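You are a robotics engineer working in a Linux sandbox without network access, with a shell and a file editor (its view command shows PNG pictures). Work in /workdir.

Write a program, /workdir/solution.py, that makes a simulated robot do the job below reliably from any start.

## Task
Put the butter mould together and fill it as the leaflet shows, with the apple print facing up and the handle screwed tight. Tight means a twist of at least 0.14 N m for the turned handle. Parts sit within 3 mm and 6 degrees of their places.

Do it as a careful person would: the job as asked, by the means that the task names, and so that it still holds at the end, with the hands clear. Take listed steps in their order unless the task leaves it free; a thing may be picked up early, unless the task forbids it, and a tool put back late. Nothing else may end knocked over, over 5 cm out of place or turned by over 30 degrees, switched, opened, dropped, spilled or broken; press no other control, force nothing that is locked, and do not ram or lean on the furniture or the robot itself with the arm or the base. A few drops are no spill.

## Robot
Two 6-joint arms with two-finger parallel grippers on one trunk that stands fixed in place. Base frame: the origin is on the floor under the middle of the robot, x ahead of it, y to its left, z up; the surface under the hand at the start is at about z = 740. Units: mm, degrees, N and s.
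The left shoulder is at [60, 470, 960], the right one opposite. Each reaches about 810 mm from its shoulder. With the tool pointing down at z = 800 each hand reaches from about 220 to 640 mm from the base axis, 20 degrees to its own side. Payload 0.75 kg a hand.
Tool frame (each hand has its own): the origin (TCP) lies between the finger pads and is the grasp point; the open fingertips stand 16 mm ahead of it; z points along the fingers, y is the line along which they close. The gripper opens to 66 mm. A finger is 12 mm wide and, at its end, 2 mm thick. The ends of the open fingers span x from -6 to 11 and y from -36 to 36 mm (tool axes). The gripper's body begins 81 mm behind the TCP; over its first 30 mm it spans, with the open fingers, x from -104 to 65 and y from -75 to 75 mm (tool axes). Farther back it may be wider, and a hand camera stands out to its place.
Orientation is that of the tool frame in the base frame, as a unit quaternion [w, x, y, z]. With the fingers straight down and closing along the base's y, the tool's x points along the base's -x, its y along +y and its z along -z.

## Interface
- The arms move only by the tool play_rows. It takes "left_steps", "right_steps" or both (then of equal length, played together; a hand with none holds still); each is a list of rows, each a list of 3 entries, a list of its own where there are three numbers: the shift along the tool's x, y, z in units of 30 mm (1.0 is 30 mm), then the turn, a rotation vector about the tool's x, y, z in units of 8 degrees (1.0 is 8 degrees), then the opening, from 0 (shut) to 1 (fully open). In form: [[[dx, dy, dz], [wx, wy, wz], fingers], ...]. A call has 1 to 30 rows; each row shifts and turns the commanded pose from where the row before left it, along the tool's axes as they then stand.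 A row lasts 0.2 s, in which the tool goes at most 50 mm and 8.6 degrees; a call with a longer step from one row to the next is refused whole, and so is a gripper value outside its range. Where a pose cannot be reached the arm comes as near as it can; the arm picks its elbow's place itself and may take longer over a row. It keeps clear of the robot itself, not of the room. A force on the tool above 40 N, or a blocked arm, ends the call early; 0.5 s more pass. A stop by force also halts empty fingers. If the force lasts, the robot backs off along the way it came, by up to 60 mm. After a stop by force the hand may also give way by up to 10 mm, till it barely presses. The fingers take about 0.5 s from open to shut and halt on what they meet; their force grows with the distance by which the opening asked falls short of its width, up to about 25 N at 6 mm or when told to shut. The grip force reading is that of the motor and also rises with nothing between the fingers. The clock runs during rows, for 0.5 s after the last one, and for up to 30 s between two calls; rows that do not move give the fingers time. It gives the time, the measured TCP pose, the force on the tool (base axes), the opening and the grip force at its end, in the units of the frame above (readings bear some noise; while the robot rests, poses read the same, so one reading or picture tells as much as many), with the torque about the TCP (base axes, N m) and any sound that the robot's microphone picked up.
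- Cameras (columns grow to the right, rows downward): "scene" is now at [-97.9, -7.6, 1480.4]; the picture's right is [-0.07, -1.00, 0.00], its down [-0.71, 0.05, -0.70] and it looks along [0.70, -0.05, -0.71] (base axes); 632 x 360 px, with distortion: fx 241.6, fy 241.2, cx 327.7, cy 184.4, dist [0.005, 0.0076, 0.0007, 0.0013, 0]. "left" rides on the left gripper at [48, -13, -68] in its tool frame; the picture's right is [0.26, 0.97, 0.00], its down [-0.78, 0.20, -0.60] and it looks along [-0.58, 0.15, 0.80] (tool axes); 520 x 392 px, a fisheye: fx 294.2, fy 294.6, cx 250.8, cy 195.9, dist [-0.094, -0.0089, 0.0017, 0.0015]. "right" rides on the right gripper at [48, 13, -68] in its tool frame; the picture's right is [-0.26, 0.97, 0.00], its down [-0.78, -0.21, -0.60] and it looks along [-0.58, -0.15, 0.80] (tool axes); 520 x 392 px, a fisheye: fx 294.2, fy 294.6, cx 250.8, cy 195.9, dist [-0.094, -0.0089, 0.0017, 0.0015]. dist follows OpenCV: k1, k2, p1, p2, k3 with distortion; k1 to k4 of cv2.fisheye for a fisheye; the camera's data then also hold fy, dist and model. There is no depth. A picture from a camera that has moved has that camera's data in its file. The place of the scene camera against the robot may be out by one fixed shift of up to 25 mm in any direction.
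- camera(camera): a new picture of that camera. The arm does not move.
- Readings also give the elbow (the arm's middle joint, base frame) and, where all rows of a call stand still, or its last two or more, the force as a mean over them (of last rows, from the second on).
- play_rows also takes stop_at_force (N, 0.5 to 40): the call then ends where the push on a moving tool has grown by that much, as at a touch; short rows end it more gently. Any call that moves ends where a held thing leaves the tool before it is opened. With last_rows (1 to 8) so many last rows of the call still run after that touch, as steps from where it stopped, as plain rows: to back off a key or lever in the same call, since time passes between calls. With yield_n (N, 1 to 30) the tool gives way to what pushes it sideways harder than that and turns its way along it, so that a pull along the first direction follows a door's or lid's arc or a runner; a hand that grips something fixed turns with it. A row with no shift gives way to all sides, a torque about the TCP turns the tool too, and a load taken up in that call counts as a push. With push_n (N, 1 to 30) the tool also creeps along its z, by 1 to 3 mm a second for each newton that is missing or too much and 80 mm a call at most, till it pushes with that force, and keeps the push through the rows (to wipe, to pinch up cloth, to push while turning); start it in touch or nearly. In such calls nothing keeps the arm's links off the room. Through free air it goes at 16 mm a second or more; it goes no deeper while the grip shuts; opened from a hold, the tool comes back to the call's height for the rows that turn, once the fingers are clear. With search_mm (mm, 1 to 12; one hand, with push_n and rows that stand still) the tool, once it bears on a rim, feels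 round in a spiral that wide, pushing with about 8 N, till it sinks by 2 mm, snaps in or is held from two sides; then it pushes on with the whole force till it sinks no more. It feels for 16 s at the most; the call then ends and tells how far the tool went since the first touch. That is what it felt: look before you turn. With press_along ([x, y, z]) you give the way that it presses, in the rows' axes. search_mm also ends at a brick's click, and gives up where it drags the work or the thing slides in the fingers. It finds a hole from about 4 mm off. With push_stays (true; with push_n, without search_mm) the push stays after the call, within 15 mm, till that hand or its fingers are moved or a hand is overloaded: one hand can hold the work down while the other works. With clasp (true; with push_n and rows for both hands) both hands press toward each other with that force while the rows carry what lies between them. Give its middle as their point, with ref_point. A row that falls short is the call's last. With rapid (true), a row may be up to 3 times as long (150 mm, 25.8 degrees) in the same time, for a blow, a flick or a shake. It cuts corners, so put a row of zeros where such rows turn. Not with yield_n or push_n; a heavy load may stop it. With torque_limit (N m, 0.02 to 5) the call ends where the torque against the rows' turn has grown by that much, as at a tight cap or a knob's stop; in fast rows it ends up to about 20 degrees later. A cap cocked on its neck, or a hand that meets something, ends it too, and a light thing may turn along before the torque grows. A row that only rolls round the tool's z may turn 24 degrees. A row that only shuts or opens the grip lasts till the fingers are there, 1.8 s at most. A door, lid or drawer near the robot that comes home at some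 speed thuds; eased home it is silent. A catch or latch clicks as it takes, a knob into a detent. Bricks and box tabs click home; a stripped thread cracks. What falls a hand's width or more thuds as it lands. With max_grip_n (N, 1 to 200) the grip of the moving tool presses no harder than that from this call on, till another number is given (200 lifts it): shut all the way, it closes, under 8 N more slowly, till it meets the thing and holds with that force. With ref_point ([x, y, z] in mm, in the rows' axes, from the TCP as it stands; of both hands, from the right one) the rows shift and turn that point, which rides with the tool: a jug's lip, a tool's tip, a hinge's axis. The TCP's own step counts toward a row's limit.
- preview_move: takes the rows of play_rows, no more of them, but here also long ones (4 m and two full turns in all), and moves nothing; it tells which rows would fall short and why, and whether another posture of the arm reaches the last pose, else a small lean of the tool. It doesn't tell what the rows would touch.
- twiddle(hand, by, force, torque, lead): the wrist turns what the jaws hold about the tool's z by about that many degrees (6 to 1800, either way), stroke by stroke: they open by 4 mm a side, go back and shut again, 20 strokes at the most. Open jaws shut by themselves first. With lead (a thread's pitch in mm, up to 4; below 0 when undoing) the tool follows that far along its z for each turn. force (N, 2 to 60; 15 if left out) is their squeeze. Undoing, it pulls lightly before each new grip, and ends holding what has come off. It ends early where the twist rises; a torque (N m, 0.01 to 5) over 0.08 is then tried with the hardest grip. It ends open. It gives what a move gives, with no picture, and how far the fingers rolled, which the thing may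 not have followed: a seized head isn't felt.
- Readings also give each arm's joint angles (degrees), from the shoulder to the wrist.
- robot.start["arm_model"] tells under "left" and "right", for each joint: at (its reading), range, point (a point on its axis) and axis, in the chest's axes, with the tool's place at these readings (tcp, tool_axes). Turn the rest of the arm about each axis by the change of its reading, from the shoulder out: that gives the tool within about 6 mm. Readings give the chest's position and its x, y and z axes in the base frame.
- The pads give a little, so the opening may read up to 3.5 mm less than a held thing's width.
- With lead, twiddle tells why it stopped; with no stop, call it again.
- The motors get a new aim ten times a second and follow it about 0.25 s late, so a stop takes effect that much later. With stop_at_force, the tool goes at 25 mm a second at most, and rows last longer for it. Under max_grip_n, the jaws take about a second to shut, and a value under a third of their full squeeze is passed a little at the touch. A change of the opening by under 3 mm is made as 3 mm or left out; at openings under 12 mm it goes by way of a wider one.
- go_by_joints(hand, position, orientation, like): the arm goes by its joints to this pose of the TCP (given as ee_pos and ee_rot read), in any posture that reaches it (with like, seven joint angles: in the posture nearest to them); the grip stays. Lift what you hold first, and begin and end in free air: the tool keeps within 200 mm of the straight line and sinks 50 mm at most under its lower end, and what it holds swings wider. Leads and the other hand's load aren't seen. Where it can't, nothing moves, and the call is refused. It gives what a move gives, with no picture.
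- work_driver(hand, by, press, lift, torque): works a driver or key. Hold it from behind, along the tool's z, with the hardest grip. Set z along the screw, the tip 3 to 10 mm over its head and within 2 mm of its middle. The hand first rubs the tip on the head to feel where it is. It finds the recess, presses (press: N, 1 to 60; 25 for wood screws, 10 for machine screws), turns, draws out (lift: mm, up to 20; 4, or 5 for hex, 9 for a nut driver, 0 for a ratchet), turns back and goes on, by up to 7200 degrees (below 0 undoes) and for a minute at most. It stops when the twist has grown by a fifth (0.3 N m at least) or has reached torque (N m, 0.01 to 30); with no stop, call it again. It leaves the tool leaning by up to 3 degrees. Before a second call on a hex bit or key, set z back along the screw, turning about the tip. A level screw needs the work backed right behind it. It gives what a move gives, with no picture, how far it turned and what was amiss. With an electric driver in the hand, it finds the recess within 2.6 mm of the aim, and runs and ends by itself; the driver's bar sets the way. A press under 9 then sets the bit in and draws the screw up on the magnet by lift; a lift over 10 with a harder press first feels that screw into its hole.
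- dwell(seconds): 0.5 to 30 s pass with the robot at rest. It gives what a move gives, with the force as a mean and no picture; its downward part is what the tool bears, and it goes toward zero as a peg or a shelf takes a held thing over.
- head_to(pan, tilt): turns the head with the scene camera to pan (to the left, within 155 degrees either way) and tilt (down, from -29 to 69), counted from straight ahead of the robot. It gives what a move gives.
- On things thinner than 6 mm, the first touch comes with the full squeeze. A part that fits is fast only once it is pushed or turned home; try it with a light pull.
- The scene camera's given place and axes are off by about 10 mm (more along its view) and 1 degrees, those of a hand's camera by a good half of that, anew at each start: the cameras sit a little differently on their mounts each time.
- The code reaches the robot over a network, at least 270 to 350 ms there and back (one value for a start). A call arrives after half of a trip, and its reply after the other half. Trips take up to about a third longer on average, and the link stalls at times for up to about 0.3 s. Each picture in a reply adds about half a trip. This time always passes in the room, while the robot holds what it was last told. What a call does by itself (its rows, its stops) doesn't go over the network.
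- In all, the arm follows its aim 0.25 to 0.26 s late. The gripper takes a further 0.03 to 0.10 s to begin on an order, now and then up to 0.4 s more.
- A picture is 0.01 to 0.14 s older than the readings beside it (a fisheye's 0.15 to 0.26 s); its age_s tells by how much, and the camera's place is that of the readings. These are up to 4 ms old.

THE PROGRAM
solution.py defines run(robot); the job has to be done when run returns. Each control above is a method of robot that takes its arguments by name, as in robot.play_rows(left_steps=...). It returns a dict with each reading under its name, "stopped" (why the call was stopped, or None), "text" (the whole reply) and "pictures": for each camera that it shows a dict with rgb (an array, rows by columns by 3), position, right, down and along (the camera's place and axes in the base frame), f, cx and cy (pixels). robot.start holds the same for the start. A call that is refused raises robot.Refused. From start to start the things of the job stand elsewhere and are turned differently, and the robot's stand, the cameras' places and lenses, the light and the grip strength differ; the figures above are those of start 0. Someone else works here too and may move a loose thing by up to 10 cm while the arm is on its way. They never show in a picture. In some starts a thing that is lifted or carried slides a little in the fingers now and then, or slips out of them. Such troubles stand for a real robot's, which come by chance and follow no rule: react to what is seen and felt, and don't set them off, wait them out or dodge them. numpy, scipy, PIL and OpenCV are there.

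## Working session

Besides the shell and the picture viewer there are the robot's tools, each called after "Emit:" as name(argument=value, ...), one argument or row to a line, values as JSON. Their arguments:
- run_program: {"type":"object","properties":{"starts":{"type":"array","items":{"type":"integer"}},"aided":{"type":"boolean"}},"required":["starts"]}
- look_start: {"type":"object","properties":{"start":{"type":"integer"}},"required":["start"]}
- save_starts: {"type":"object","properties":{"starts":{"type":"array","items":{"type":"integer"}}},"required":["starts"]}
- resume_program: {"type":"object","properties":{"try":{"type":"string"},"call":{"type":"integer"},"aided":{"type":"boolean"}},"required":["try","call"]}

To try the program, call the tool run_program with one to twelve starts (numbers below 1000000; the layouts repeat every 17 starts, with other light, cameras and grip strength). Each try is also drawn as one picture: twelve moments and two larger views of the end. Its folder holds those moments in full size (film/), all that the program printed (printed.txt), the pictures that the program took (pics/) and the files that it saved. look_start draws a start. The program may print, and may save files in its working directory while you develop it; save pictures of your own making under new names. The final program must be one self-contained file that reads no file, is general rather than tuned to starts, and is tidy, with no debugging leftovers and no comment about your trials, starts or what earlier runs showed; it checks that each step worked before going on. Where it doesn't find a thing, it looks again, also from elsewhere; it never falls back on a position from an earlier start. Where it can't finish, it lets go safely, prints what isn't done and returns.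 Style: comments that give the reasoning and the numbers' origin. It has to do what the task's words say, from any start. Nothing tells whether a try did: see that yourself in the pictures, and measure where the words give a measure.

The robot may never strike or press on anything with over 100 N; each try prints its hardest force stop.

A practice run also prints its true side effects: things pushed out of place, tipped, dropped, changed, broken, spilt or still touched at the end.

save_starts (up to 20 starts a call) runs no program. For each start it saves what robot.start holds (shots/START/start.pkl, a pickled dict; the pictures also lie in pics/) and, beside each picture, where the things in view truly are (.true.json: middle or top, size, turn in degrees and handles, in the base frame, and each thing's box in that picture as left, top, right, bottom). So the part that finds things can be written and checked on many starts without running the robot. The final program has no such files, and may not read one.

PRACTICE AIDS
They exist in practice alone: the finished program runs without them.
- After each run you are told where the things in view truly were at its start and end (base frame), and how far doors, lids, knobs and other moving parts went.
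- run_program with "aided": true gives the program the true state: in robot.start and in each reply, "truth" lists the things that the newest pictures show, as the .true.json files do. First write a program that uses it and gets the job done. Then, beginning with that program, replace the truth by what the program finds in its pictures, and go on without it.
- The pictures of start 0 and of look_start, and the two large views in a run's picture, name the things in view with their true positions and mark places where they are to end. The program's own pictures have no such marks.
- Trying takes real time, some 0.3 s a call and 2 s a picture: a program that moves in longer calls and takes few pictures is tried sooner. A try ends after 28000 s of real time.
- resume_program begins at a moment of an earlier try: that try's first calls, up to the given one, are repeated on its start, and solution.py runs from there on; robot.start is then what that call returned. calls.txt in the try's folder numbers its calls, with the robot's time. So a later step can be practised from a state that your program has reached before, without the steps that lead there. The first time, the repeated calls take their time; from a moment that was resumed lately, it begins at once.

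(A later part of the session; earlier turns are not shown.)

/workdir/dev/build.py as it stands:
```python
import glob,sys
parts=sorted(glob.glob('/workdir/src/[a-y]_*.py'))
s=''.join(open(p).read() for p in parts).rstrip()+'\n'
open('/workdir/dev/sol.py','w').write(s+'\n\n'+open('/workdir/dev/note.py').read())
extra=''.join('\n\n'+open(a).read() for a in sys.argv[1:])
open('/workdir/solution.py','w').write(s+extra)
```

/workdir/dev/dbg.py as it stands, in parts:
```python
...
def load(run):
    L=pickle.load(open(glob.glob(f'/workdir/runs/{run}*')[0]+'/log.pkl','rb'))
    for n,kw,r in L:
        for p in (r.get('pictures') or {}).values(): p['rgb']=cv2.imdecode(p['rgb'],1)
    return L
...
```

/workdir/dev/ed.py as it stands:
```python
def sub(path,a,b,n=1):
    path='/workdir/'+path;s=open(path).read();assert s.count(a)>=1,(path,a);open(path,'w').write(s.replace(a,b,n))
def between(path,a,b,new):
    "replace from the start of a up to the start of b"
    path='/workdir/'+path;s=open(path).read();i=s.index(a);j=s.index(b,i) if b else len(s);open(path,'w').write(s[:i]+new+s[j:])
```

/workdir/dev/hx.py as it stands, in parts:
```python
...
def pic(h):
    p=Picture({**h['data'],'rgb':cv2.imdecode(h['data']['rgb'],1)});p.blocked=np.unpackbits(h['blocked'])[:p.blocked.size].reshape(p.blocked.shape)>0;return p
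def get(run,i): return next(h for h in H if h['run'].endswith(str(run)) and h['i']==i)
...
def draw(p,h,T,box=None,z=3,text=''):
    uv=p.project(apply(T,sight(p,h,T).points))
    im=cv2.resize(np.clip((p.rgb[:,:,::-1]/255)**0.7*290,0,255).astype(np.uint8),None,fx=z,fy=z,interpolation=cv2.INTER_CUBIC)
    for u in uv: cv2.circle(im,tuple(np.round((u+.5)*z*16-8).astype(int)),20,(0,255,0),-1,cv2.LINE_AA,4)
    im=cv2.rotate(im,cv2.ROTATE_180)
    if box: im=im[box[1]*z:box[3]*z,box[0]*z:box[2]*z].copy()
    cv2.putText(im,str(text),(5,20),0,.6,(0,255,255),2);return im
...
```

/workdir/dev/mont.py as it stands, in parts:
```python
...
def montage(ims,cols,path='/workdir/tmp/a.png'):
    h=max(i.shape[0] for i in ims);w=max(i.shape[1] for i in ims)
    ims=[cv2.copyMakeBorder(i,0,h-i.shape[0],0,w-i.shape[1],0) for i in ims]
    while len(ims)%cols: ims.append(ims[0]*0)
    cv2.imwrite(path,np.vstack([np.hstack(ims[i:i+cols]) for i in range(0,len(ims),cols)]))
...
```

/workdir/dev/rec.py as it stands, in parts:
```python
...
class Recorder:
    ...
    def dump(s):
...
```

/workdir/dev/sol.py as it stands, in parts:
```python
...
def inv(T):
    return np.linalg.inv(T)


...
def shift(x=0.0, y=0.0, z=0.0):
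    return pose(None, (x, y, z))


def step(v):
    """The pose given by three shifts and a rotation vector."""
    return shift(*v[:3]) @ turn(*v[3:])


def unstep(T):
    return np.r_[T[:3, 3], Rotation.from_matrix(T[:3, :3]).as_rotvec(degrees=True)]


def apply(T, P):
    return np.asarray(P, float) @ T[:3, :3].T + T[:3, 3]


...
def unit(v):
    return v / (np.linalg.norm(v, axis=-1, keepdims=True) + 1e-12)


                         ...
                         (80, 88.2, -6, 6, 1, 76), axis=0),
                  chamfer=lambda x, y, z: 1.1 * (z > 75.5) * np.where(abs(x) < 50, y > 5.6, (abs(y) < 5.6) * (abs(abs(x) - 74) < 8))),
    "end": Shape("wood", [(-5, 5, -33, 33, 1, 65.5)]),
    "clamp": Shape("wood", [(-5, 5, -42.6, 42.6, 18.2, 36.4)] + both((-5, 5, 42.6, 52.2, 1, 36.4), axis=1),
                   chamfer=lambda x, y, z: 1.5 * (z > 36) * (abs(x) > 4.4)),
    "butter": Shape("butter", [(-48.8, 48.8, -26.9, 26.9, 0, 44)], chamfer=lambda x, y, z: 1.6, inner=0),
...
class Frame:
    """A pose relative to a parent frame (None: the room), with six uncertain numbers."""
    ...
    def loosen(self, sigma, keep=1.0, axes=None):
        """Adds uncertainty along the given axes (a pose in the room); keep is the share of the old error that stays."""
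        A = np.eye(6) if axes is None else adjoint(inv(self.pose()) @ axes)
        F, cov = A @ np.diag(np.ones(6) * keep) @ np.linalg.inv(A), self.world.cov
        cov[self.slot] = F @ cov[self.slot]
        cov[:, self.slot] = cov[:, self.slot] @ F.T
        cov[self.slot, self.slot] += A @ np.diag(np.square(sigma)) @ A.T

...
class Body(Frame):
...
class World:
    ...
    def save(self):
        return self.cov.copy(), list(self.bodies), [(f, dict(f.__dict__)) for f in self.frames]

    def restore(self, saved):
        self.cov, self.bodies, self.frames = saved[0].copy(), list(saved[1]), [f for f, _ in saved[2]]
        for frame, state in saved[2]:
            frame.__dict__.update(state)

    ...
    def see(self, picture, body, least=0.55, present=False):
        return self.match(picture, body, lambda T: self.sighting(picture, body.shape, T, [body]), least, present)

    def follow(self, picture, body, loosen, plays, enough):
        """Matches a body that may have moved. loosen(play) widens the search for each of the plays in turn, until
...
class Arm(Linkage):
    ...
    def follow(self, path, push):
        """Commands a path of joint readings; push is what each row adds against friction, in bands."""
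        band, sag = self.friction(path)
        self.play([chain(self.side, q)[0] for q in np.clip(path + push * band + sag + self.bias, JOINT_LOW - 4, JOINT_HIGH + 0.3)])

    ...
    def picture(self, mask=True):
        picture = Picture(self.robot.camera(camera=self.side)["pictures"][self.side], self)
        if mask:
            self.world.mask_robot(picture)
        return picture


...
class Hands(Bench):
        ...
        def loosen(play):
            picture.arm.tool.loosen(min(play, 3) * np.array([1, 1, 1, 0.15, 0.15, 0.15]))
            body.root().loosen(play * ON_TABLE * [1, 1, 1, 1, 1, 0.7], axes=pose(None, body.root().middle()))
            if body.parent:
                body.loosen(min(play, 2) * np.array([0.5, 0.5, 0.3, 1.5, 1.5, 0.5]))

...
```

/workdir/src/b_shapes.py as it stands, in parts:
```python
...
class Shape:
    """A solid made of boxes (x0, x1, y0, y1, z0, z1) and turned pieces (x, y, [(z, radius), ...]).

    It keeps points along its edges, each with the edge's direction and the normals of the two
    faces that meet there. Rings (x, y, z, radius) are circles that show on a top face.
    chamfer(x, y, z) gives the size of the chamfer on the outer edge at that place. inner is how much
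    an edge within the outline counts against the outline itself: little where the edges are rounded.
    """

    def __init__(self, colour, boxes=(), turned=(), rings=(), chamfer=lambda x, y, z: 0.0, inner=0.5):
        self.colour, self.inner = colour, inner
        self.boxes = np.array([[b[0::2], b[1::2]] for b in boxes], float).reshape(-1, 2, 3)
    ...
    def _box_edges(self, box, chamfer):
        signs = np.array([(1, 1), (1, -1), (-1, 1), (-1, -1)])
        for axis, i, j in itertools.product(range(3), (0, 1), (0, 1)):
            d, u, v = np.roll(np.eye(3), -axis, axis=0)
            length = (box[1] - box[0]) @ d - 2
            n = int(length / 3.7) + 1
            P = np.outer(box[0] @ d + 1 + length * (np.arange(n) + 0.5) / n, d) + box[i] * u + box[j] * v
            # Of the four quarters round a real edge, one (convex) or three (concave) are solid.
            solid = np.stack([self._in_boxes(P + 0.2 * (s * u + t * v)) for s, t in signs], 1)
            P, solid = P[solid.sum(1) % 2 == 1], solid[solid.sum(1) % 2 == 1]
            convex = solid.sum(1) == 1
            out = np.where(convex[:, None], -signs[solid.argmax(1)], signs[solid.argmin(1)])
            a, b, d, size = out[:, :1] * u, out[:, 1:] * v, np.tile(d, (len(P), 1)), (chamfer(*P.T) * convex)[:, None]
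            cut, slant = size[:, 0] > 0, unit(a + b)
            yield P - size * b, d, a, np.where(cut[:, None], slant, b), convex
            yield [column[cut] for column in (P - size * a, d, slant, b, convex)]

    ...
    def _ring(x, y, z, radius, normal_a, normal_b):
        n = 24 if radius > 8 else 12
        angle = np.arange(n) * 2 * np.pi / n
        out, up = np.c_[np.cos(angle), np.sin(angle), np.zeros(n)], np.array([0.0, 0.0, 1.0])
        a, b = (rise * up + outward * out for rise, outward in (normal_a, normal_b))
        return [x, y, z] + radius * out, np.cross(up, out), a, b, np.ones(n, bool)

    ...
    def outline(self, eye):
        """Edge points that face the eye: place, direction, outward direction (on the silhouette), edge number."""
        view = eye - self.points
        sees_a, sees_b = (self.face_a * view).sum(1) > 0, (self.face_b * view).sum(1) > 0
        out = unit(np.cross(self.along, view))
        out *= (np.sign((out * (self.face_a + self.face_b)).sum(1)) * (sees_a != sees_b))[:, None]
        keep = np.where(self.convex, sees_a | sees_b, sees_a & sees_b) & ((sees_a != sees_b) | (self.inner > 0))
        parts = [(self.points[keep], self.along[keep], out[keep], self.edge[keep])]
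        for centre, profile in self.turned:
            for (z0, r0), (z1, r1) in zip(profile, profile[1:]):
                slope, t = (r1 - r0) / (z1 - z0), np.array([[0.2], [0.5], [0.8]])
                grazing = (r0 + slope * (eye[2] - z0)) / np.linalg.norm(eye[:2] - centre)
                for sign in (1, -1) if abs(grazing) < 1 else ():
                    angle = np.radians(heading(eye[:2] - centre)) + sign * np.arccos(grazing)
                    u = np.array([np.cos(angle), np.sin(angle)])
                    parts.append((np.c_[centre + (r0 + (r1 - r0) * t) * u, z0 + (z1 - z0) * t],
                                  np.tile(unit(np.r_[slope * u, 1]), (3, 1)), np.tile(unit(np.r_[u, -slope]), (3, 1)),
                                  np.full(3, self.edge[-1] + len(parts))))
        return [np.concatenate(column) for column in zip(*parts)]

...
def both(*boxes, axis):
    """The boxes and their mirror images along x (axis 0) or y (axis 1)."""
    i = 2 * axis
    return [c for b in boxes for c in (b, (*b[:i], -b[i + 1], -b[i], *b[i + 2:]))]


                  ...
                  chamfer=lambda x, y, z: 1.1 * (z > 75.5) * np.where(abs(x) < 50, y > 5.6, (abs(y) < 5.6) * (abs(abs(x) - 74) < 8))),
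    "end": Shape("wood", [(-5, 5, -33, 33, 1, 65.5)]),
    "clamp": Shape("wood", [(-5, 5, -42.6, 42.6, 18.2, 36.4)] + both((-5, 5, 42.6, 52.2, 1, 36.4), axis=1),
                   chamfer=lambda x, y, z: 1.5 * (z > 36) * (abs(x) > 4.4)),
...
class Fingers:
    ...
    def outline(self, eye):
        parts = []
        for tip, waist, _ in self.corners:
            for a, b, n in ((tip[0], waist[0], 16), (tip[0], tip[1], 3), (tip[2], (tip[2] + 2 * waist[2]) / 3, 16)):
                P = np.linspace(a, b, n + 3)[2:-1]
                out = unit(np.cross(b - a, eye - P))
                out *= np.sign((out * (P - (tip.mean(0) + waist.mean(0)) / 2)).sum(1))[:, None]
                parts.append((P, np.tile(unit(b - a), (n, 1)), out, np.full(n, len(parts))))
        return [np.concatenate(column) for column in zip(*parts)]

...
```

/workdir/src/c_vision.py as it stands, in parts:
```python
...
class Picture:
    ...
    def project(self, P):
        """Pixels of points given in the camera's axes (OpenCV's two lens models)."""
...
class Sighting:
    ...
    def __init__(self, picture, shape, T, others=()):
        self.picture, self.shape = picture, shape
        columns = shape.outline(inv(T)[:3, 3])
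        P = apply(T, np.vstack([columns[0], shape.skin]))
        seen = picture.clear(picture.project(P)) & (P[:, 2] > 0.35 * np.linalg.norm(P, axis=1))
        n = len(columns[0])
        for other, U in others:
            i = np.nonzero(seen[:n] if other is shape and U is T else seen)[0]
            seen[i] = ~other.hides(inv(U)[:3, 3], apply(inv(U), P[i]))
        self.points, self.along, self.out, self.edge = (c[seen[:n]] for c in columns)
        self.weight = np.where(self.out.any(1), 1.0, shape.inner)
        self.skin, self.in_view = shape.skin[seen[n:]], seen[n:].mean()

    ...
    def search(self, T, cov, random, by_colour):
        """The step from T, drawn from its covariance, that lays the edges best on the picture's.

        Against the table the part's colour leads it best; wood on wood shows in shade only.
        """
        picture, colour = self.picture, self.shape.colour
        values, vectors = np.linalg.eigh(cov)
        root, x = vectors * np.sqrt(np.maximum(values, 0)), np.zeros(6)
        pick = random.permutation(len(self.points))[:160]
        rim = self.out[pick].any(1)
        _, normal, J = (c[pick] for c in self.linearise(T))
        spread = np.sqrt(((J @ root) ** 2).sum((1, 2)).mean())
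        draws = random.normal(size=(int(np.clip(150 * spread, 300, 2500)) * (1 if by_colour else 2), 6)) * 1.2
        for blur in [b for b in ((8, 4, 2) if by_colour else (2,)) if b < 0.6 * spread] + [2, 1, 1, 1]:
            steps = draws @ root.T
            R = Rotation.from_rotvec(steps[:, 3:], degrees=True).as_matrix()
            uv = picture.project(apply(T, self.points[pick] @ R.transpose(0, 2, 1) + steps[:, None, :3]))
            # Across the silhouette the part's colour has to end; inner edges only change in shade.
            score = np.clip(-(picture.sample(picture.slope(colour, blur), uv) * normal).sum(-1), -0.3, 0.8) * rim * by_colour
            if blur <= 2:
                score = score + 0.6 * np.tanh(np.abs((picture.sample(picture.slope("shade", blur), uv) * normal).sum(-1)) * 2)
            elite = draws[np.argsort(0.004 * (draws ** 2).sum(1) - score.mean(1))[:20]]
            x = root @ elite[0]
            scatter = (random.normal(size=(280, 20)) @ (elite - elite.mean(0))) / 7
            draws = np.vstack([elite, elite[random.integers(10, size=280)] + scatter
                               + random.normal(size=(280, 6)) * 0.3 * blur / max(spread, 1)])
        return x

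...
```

View /workdir/tmp/a.png

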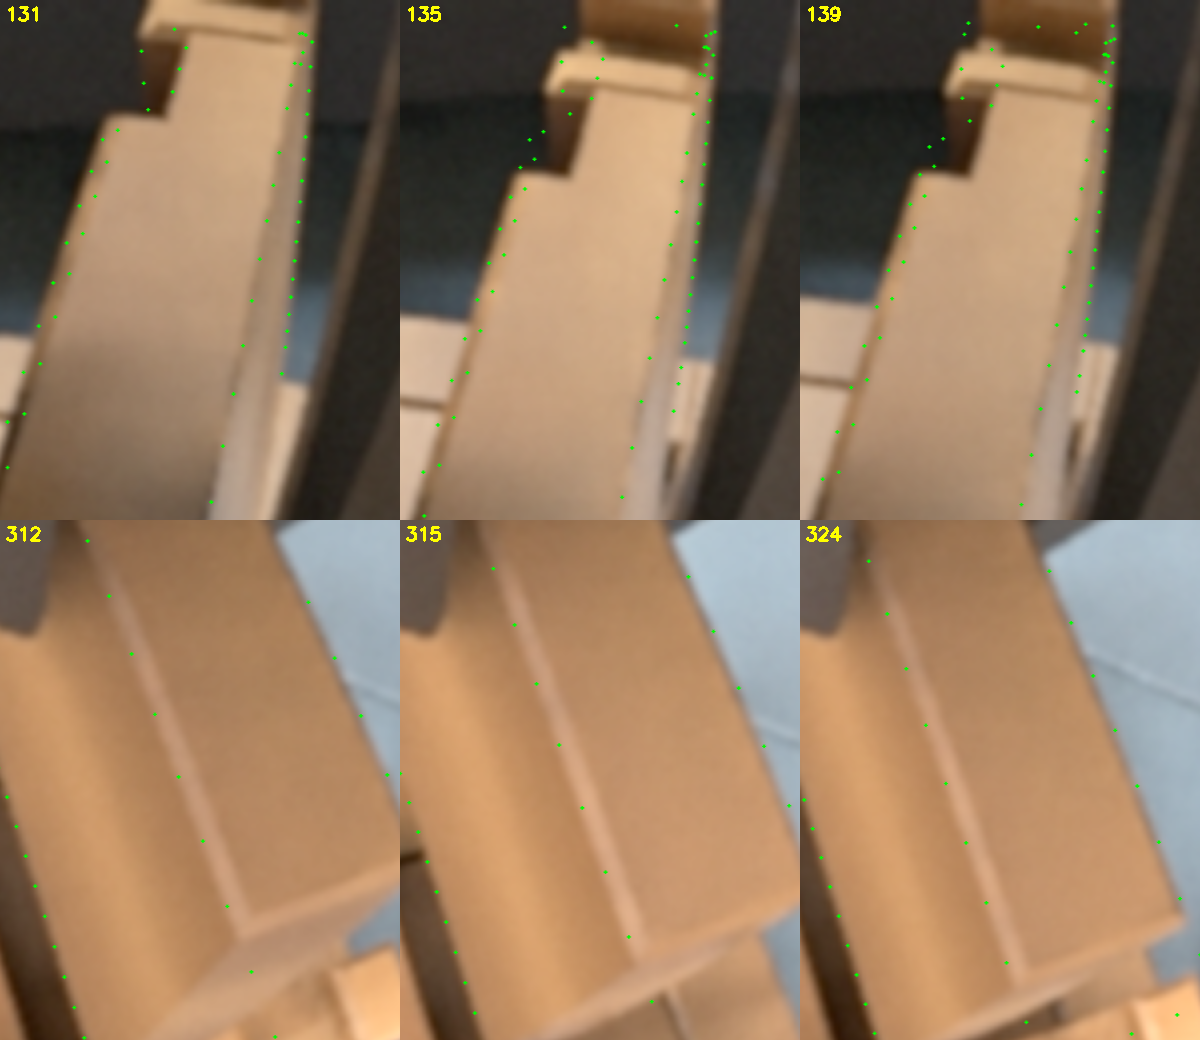

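```bash
cd /workdir/dev && python - <<'E'
from ed import *
sub('src/b_shapes.py',"            n = int(length / 3.7) + 1\n","            n = max(int(length / 3.7) + 1, min(int(length / 1.1), 8))  # short edges fix a board's place along its length\n")
E
python build.py; cat > t9.py <<'E'
from hx import *
ims=[]
for run,i in((23,131),(23,135),(19,312),(19,324)):
    h=get(run,i);p=pic(h);ims.append(draw(p,h,h['tool']@h['now'],(170,0,470,392),2,i))
montage(ims,2)
E
python t9.py
```

```text
(no output)
```

View /workdir/tmp/a.png

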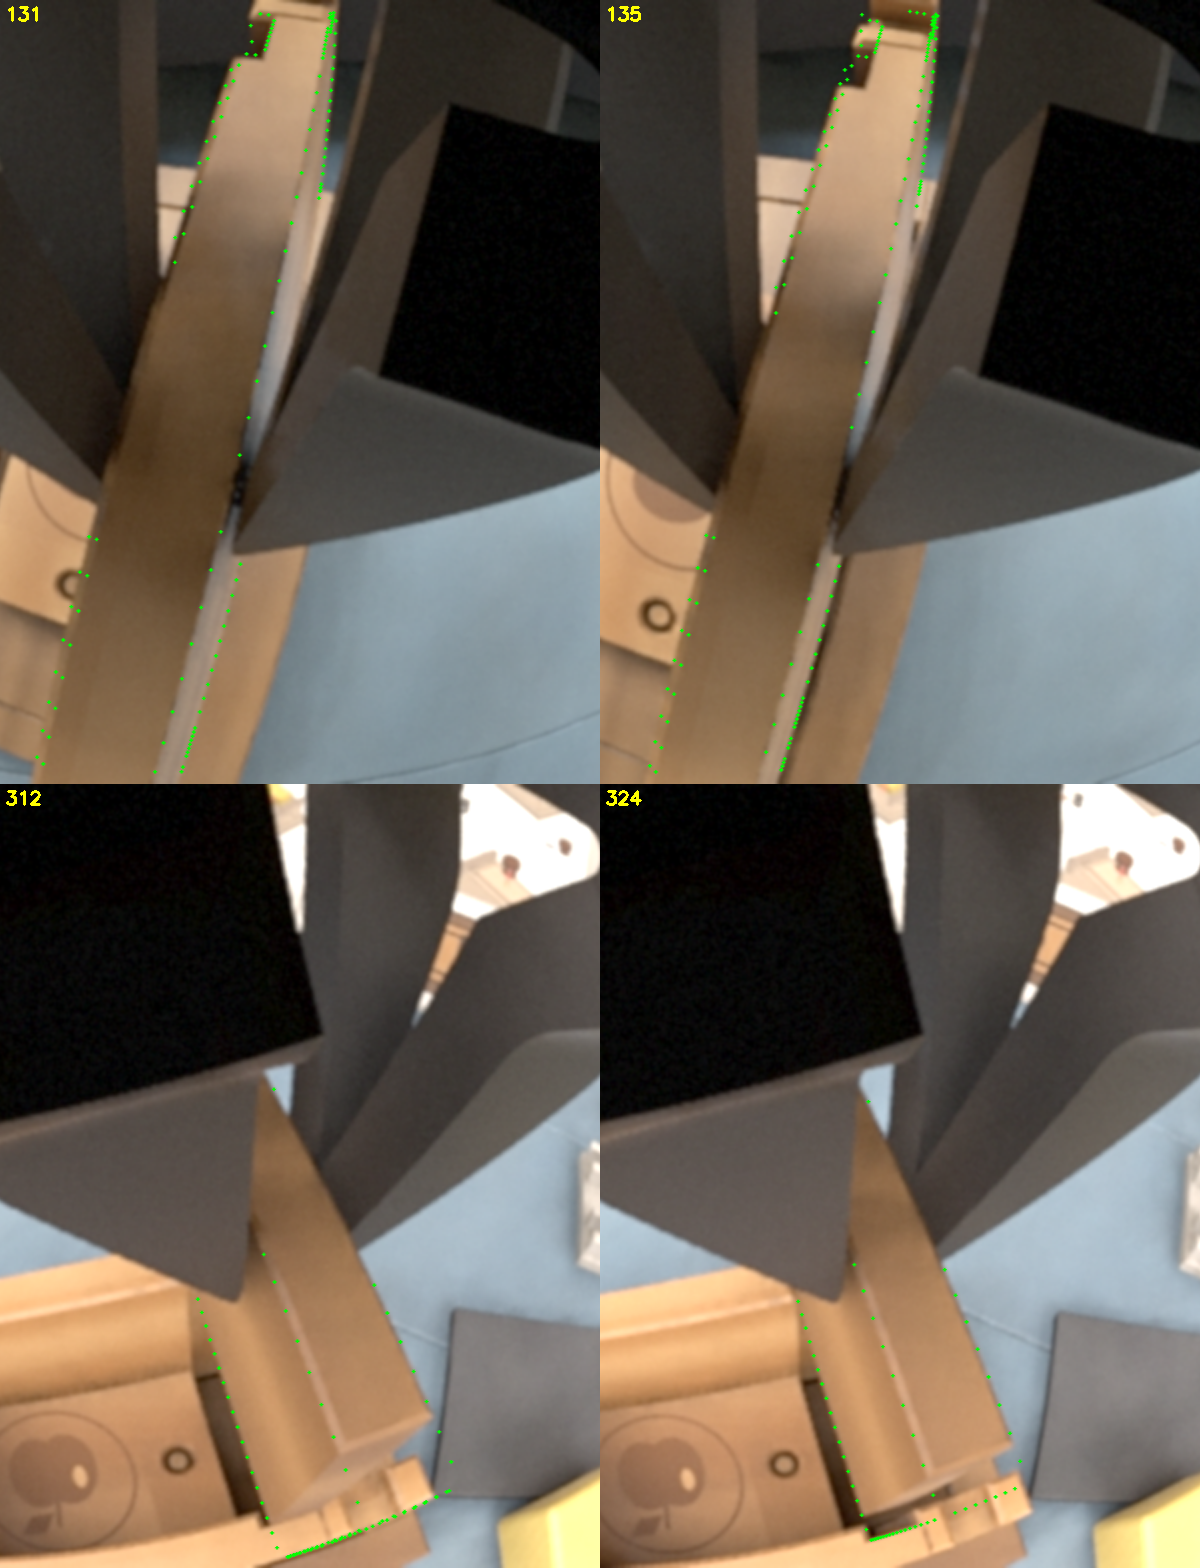

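```bash
cd /workdir/dev && cat > hb.py <<'E'
"bench for in-hand matching: the prior is the truth slid by a random amount"
from hx import *
import sol,os
TR='/workdir/tmp/holdtruth.pkl'
truth=pickle.load(open(TR,'rb')) if os.path.exists(TR) else {}
def key(h): return h['run'][-2:],h['i']
def run1(h,p,local,seed=0,plays=(0.7,4,10)):
    W=World();W.random=np.random.default_rng(seed)
    tool=Frame(W,None,np.eye(4),np.zeros(6));W.scene_camera=Frame(W,None,inv(h['tool']),np.zeros(6))
    for k,T in h['others']:
        U=inv(h['tool'])@T
        if np.linalg.norm(U[:3,3])<200: Body(W,k,None,U,np.zeros(6))
    b=Body(W,h['kind'],tool,local,np.zeros(6));b.loosen([.3,.2,.3,.3,.3,.3],axes=np.eye(4))
    s=W.follow(p,b,lambda play:b.loosen(play*np.array([1,0,1,0,1.3,0])+[0,.1,0,.2,0,.2],axes=np.eye(4)),plays,0.93)
    return s,b.local
def err(a,b): return unstep(inv(a)@b)
if __name__=='__main__':
    kinds=sys.argv[1].split(',');rng=np.random.default_rng(1);t0=time.time()
    for kind in kinds:
        bad=[];n=0;S=[];E=[]
        for h in [h for h in H if h['kind']==kind]:
            p=pic(h);T=truth.get(key(h),h['now'])
            for j in range(3):
                d=np.zeros(6) if j==0 else rng.normal(size=6)*[5,0,5,0,3,0]
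                s,L=run1(h,p,step(d)@T,j);e=err(T,L);n+=1
                lat=np.abs(e[:2]).max()
                if j==0: S.append(s)
                if not s or lat>1.5: bad.append(f"{key(h)[0]}:{h['i']}/{j}:{lat:.0f}({s:.2f})")
                else: E.append(lat)
        print(kind,'bad',len(bad),'of',n,'share',np.percentile(S,[5,25,50]).round(2),'lat',np.percentile(E,[50,90]).round(2),round(time.time()-t0),'s\n  ',' '.join(bad)[:1500])
E
(python hb.py side > ../tmp/o1 &  python hb.py end,clamp > ../tmp/o2; wait); cat ../tmp/o1 ../tmp/o2
```

```text
side bad 72 of 249 share [0.65 0.82 0.87] lat [0.17 0.84] 157 s
   17:166/2:2(0.86) 17:172/1:9(0.73) 17:177/1:2(0.83) 17:204/1:5(0.82) 17:213/0:2(0.82) 17:213/1:3(0.81) 17:213/2:2(0.82) 22:325/1:16(0.74) 22:325/2:3(0.84) 22:340/2:3(0.63) 22:368/1:4(0.84) 22:371/2:4(0.78) 22:385/1:5(0.82) 18:148/2:2(0.84) 18:161/2:5(0.75) 18:177/1:4(0.84) 18:185/1:2(0.86) 18:205/1:4(0.84) 18:205/2:3(0.84) 19:211/1:2(0.97) 19:211/2:8(0.95) 19:214/2:2(0.95) 19:218/2:3(0.94) 19:220/1:6(0.95) 19:224/2:9(0.00) 19:238/1:3(0.93) 19:238/2:8(0.80) 19:241/1:10(0.78) 19:250/1:2(0.84) 21:118/1:2(0.83) 21:118/2:5(0.84) 21:121/1:2(0.88) 21:121/2:2(0.85) 21:124/2:2(0.91) 21:164/2:2(0.93) 21:166/2:10(0.62) 21:168/1:5(0.79) 21:175/2:2(0.94) 23:127/1:2(0.81) 23:135/1:2(0.84) 23:135/2:9(0.90) 23:139/1:9(0.86) 23:139/2:12(0.85) 23:145/1:9(0.82) 23:145/2:3(0.70) 23:147/1:8(0.84) 23:147/2:7(0.84) 23:150/1:6(0.82) 23:150/2:3(0.83) 23:153/2:3(0.80) 23:159/1:5(0.69) 23:159/2:3(0.65) 23:161/2:15(0.85) 23:170/1:3(0.79) 23:170/2:15(0.79) 23:176/1:3(0.70) 23:176/2:19(0.84) 23:178/1:2(0.63) 23:178/2:3(0.60) 23:182/1:4(0.60) 23:182/2:3(0.00) 23:184/2:3(0.62) 23:190/1:3(0.00) 23:190/2:5(0.00) 23:192/1:7(0.58) 23:192/2:2(0.68) 23:196/2:2(0.57) 23:199/1:4(0.00) 23:199/2:19(0.84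) 23:205/0:2(0.60) 23:205/1:5(0.59) 23:205/2:5(0.64)
end bad 26 of 144 share [0.82 0.87 0.9 ] lat [0.07 0.81] 33 s
   17:244/2:2(0.90) 17:264/2:2(0.72) 17:277/1:6(0.82) 22:412/1:4(0.71) 22:420/2:3(0.00) 22:467/2:2(0.82) 19:289/1:7(0.89) 19:289/2:7(0.92) 19:307/2:9(0.82) 19:312/2:8(0.86) 19:315/1:11(0.87) 19:315/2:3(0.82) 19:319/1:7(0.90) 19:319/2:7(0.90) 19:324/0:8(0.86) 19:324/1:6(0.86) 19:324/2:3(0.83) 19:329/2:7(0.89) 19:333/1:8(0.90) 19:333/2:8(0.90) 19:340/1:2(0.87) 19:340/2:2(0.89) 21:208/1:6(0.77) 21:208/2:5(0.77) 21:228/1:9(0.84) 21:228/2:9(0.86)
clamp bad 31 of 144 share [0.75 0.8  0.85] lat [0.08 0.63] 107 s
   17:293/2:3(0.71) 17:296/1:5(0.74) 17:296/2:3(0.72) 17:301/2:3(0.73) 17:320/2:3(0.70) 17:327/1:2(0.73) 17:327/2:2(0.72) 17:331/2:2(0.71) 22:520/1:3(0.88) 22:537/2:4(0.77) 22:540/1:2(0.81) 22:562/1:3(0.75) 22:562/2:2(0.73) 22:565/1:3(0.74) 22:565/2:5(0.75) 19:362/1:2(0.84) 19:369/1:2(0.77) 19:384/1:6(0.61) 19:384/2:13(0.89) 19:387/1:4(0.84) 19:387/2:5(0.88) 19:392/1:11(0.00) 19:392/2:4(0.90) 19:397/1:3(0.90) 19:397/2:4(0.78) 19:401/1:13(0.92) 21:254/2:2(0.85) 21:259/2:2(0.82) 21:263/0:5(0.78) 21:263/1:2(0.75) 21:263/2:6(0.75)
```

```bash
cd /workdir/dev && cat > t9.py <<'E'
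from hx import *
ims=[];last=None
for h in H:
    if h['kind']==sys.argv[1]:
        k=(h['run'],h['grip'].round(2).tobytes())
        if k!=last: n=0
        n+=1;last=k
        if n==2:
            p=pic(h);g=h['grip'];lean=np.degrees(np.arcsin(g[2,0]))
            t=apply(g,(3.5,0,16));off=-(t@np.r_[unit(g[:2,0]),0])
            ims.append(cv2.resize(draw(p,h,h['tool']@h['now'],(160,0,460,392),2,f"{h['run'][-2:]}:{h['i']} l{lean:.0f} o{off:.0f}"),None,fx=.5,fy=.5,interpolation=cv2.INTER_AREA))
print(len(ims));montage(ims[:12],4)
E
python t9.py side
```

```text
11
```

View /workdir/tmp/a.png

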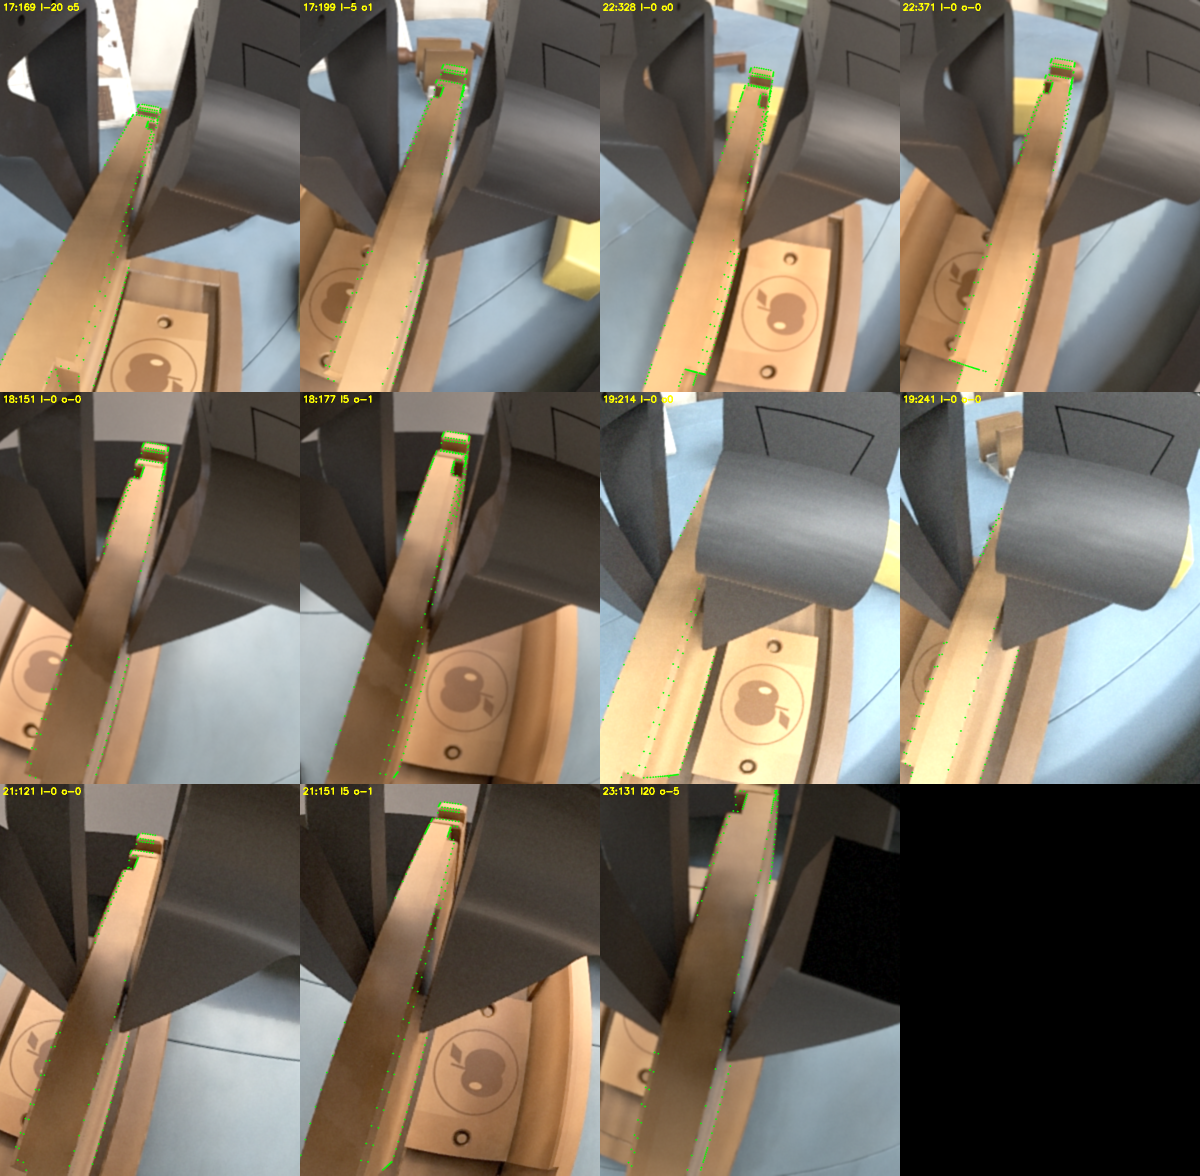

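```bash
cd /workdir/dev && sed -i 's/if h\[.kind.\]==sys.argv\[1\]:/if h["kind"] in sys.argv[1:]:/; s/montage(ims\[:12\],4)/montage(ims[:20],5)/; s/fx=.5,fy=.5/fx=.42,fy=.42/' t9.py && python t9.py clamp end
```

```text
16
```

View /workdir/tmp/a.png

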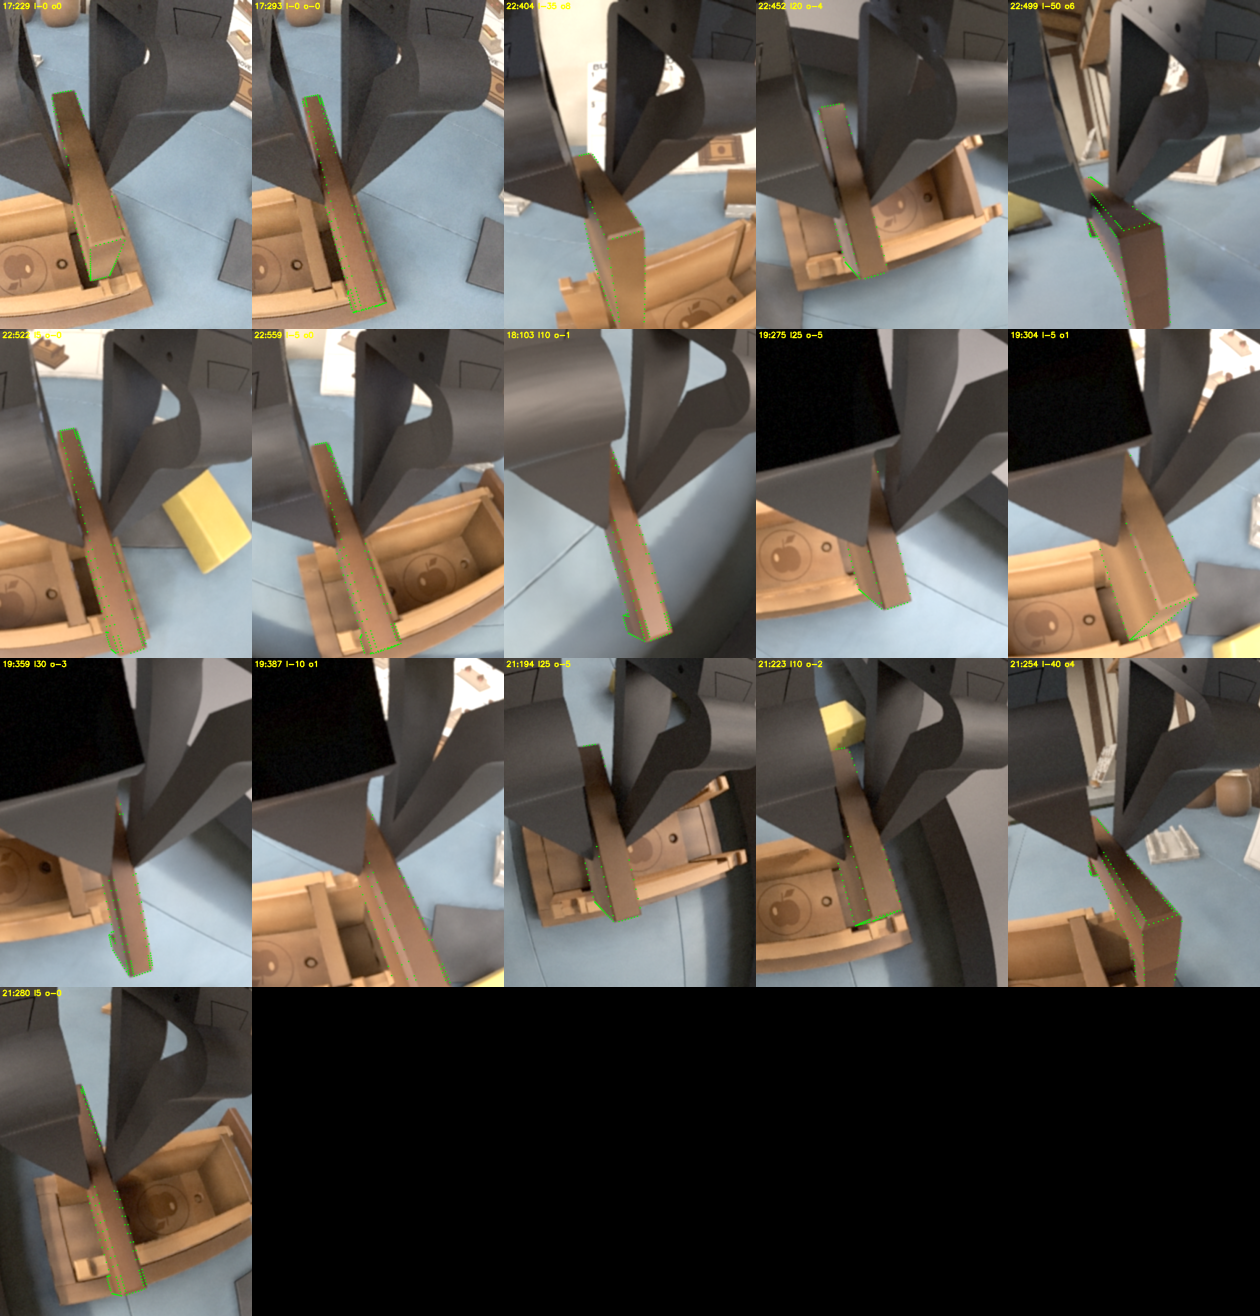

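```bash
cd /workdir/dev && python - <<'E'
from ed import *
f='src/b_shapes.py'
sub(f,"a, b, d, size = out[:, :1] * u, out[:, 1:] * v, np.tile(d, (len(P), 1)),","a, b, d, size = out[:, :1] * u, out[:, 1:] * v, np.tile(d * length / n, (len(P), 1)),")
sub(f,"np.cross(up, out), a, b,","np.cross(up, out) * radius * 2 * np.pi / n, a, b,")
sub(f,"np.tile(unit(np.r_[slope * u, 1]), (3, 1))","np.tile(np.r_[slope * u, 1] * (z1 - z0) / 3, (3, 1))")
sub(f,"np.tile(unit(b - a), (n, 1))","np.tile((b - a) / n, (n, 1))")
sub(f,"It keeps points along its edges, each with the edge's direction and the normals","It keeps points along its edges, each with its piece of the edge (a vector) and the normals")
sub(f,'''Edge points that face the eye: place, direction,''','''Edge points that face the eye: place, piece of edge,''')
sub(f,'''"end": Shape("wood", [(-5, 5, -33, 33, 1, 65.5)]),''','''"end": Shape("wood", [(-5, 5, -33, 33, 1, 65.5)], chamfer=lambda x, y, z: 0.7 * (z > 65)),''')
sub(f,"[(-5, 5, -42.6, 42.6, 18.2, 36.4)] + both((-5, 5, 42.6, 52.2, 1, 36.4), axis=1)","[(-5, 5, -52.2, 52.2, 18.2, 36.4)] + both((-5, 5, 42.6, 52.2, 1, 18.2), axis=1)")
f='src/c_vision.py'
sub(f,"        self.weight = np.where(self.out.any(1), 1.0, shape.inner)\n","""        span = np.linalg.norm(picture.project(apply(T, self.points + self.along)) - picture.project(apply(T, self.points)), axis=1)
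        self.weight = np.where(self.out.any(1), 1.0, shape.inner) * np.minimum(span / 4, 1)  # points under 4 pixels apart tell the same
""")
sub(f,"pick = random.permutation(len(self.points))[:160]","pick = np.argsort(random.random(len(self.points)) / self.weight)[:160]")
sub(f,"- score.mean(1))[:20]]","- np.average(score, 1, np.sqrt(self.weight[pick])))[:20]]")
E
python build.py; cat > t9.py <<'E'
from hx import *
ims=[]
for run,i,box in((17,169,(160,290,300,392)),(22,328,(180,290,320,392)),(17,229,(220,250,360,352)),(19,304,(260,250,400,352)),(17,293,(250,290,390,392)),(21,254,(280,250,420,352))):
    h=get(run,i);p=pic(h);ims.append(draw(p,h,h['tool']@h['now'],box,4,i))
montage(ims,2)
E
python t9.py
```

```text
(no output)
```

View /workdir/tmp/a.png

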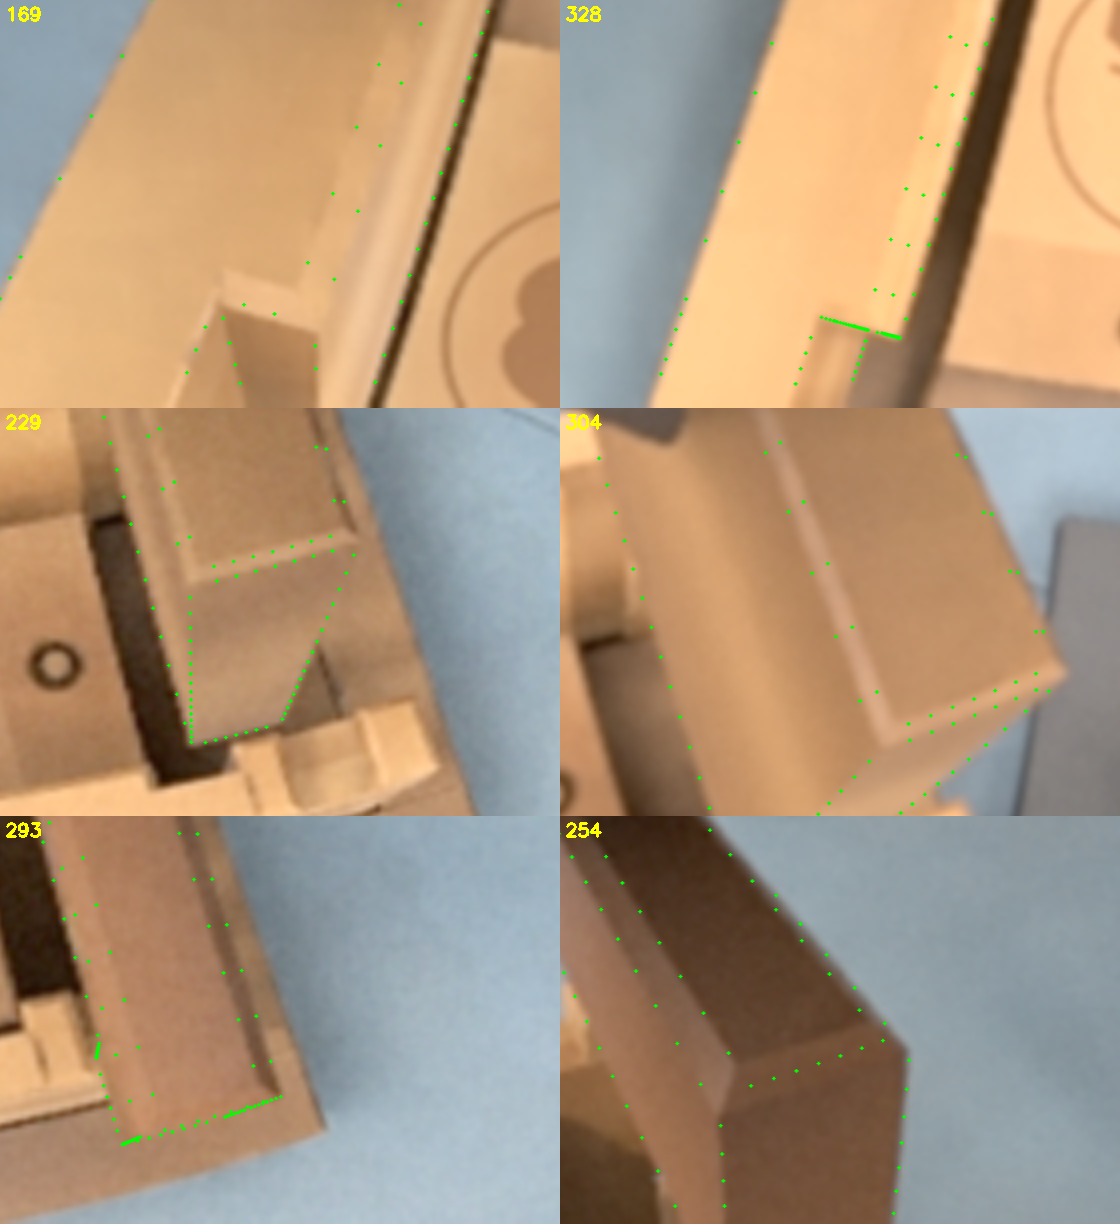

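```bash
cd /workdir/dev && python - <<'E'
from ed import *
f='src/b_shapes.py'
sub(f,"1.5 * (z > 36) * (abs(x) > 4.4)","1.5 * (z > 36)")
sub(f,"np.where(abs(x) < 50, y > 5.6, (abs(y) < 5.6) * (abs(abs(x) - 74) < 8))","np.where(abs(x) < 51.3, y > 2.1, (abs(y) < 5.6) * (abs(abs(x) - 74) < 8))")
E
python build.py
cat > hb.py <<'E'
"bench for in-hand matching: the prior is the truth slid by a random amount"
from hx import *
import sol,os
TR='/workdir/tmp/holdtruth.pkl'
truth=pickle.load(open(TR,'rb')) if os.path.exists(TR) else {}
def key(h): return h['run'][-2:],h['i']
def setup(h,local,seed=0):
    W=World();W.random=np.random.default_rng(seed)
    tool=Frame(W,None,np.eye(4),np.zeros(6));W.scene_camera=Frame(W,None,inv(h['tool']),np.zeros(6))
    for k,T in h['others']:
        U=inv(h['tool'])@T
        if np.linalg.norm(U[:3,3])<200: Body(W,k,None,U,np.zeros(6))
    b=Body(W,h['kind'],tool,local,np.zeros(6));b.loosen([.3,.2,.3,.3,.3,.3],axes=np.eye(4))
    return W,b
def cands(h,p,local,seed=0):
    W,b=setup(h,local,seed);s0=W.save();out=[]
    for off,sig in [(0,(.7,.7,.9))]+[(x,(2.5,6,4)) for x in range(-12,13,4)]:
        b.local=shift(off)@b.local
        b.loosen([sig[0],.1,sig[1],.2,sig[2],.2],axes=np.eye(4))
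        s=W.see(p,b,0.4,True) or 0;out.append((s,b.local.copy()));W.restore(s0)
    return out
def err(a,b): return unstep(inv(a)@b)
if __name__=='__main__':
    kinds=sys.argv[1].split(',');rng=np.random.default_rng(1);t0=time.time();R={}
    for kind in kinds:
        for h in [h for h in H if h['kind']==kind]:
            p=pic(h);T=truth.get(key(h),h['now'])
            R[key(h)]=[cands(h,p,step(d)@T,j) for j,d in enumerate([np.zeros(6),rng.normal(size=6)*[5,0,5,0,3,0]])]
        print(kind,time.time()-t0)
    pickle.dump(R,open(f'/workdir/tmp/c_{kinds[0]}.pkl','wb'))
E
(python hb.py side > ../tmp/o1 &  python hb.py end,clamp > ../tmp/o2; wait); cat ../tmp/o1 ../tmp/o2
cat > hr.py <<'E'
from hb import *
R={**pickle.load(open('/workdir/tmp/c_side.pkl','rb')),**pickle.load(open('/workdir/tmp/c_end.pkl','rb'))}
def lat(T,L): return np.abs(err(T,L)[:2]).max()
if __name__=='__main__':
  for kind in('side','end','clamp'):
    bad=[];miss=[];n=0
    for h in H:
        if h['kind']!=kind: continue
        T=truth.get(key(h),h['now'])
        for j,C in enumerate(R[key(h)]):
            n+=1;k=np.argmax([s-0.04*(i>0) for i,(s,L) in enumerate(C)]);good=[s for s,L in C if lat(T,L)<1.5]
            if lat(T,C[k][1])>1.5: (bad if good else miss).append(f"{key(h)[0]}:{h['i']}/{j}:{lat(T,C[k][1]):.0f}({C[k][0]*100:.0f}/{max(good+[0])*100:.0f})")
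    print(kind,n,'misranked',len(bad),' '.join(bad));print('   not found',len(miss),' '.join(miss))
E
python hr.py
```

```text
side 402.3088457584381
end 142.45569038391113
clamp 313.5184211730957
side 166 misranked 38 17:213/1:2(83/80) 22:325/1:2(86/89) 18:148/1:2(87/89) 19:214/1:14(93/92) 19:218/1:3(92/95) 19:220/0:12(94/90) 19:220/1:4(93/91) 19:241/1:2(90/90) 21:127/0:2(92/91) 21:127/1:3(93/92) 21:171/1:2(93/96) 23:127/1:2(86/84) 23:135/1:7(85/81) 23:145/0:9(85/81) 23:147/0:8(87/80) 23:147/1:8(85/64) 23:150/1:4(84/83) 23:159/0:14(87/74) 23:159/1:14(88/72) 23:161/0:15(89/74) 23:161/1:15(89/64) 23:165/0:15(88/74) 23:170/0:15(85/73) 23:176/0:19(85/75) 23:178/0:20(83/71) 23:182/0:20(85/71) 23:182/1:20(86/58) 23:184/0:7(77/72) 23:184/1:21(89/71) 23:190/0:19(85/64) 23:190/1:18(83/61) 23:192/0:19(85/68) 23:192/1:19(85/63) 23:196/0:19(83/66) 23:199/0:19(88/64) 23:199/1:19(87/66) 23:205/0:14(89/60) 23:205/1:14(89/60)
   not found 8 23:139/1:2(85/0) 23:145/1:8(80/0) 23:153/1:8(86/0) 23:165/1:15(88/0) 23:170/1:3(79/0) 23:176/1:20(87/0) 23:178/1:20(85/0) 23:196/1:16(69/0)
end 96 misranked 13 22:420/0:3(68/57) 22:420/1:3(67/55) 19:289/1:4(77/76) 19:315/0:11(83/75) 19:315/1:11(83/73) 19:317/0:11(81/74) 19:317/1:11(80/71) 19:319/0:7(87/78) 19:319/1:7(87/77) 19:324/0:6(83/68) 21:198/1:4(80/83) 21:208/1:2(76/78) 21:235/1:2(85/84)
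   not found 2 22:467/1:3(79/0) 19:324/1:6(84/0)
clamp 96 misranked 7 17:293/1:3(76/61) 17:327/1:2(77/47) 22:520/1:2(93/93) 22:565/1:2(78/78) 19:384/1:4(87/87) 19:387/0:12(91/86) 19:392/1:9(95/92)
   not found 4 19:359/1:2(87/0) 19:387/1:6(90/0) 19:397/1:2(93/0) 19:401/1:2(94/0)
```

```bash
cd /workdir/dev && cat > t9.py <<'E'
from hr import *
ims=[]
for run,i,box in((23,145,(200,0,420,392)),(23,176,(200,0,420,392)),(19,315,(200,0,420,392)),(22,420,(200,0,420,392))):
    h=get(run,i);p=pic(h);s,L=max(R[key(h)][0],key=lambda c:c[0])
    ims.append(cv2.resize(draw(p,h,h['tool']@L,box,3,f'{i} {s:.2f}'),None,fx=.5,fy=.5,interpolation=cv2.INTER_AREA))
montage(ims,4)
E
python t9.py
```

```text
(no output)
```

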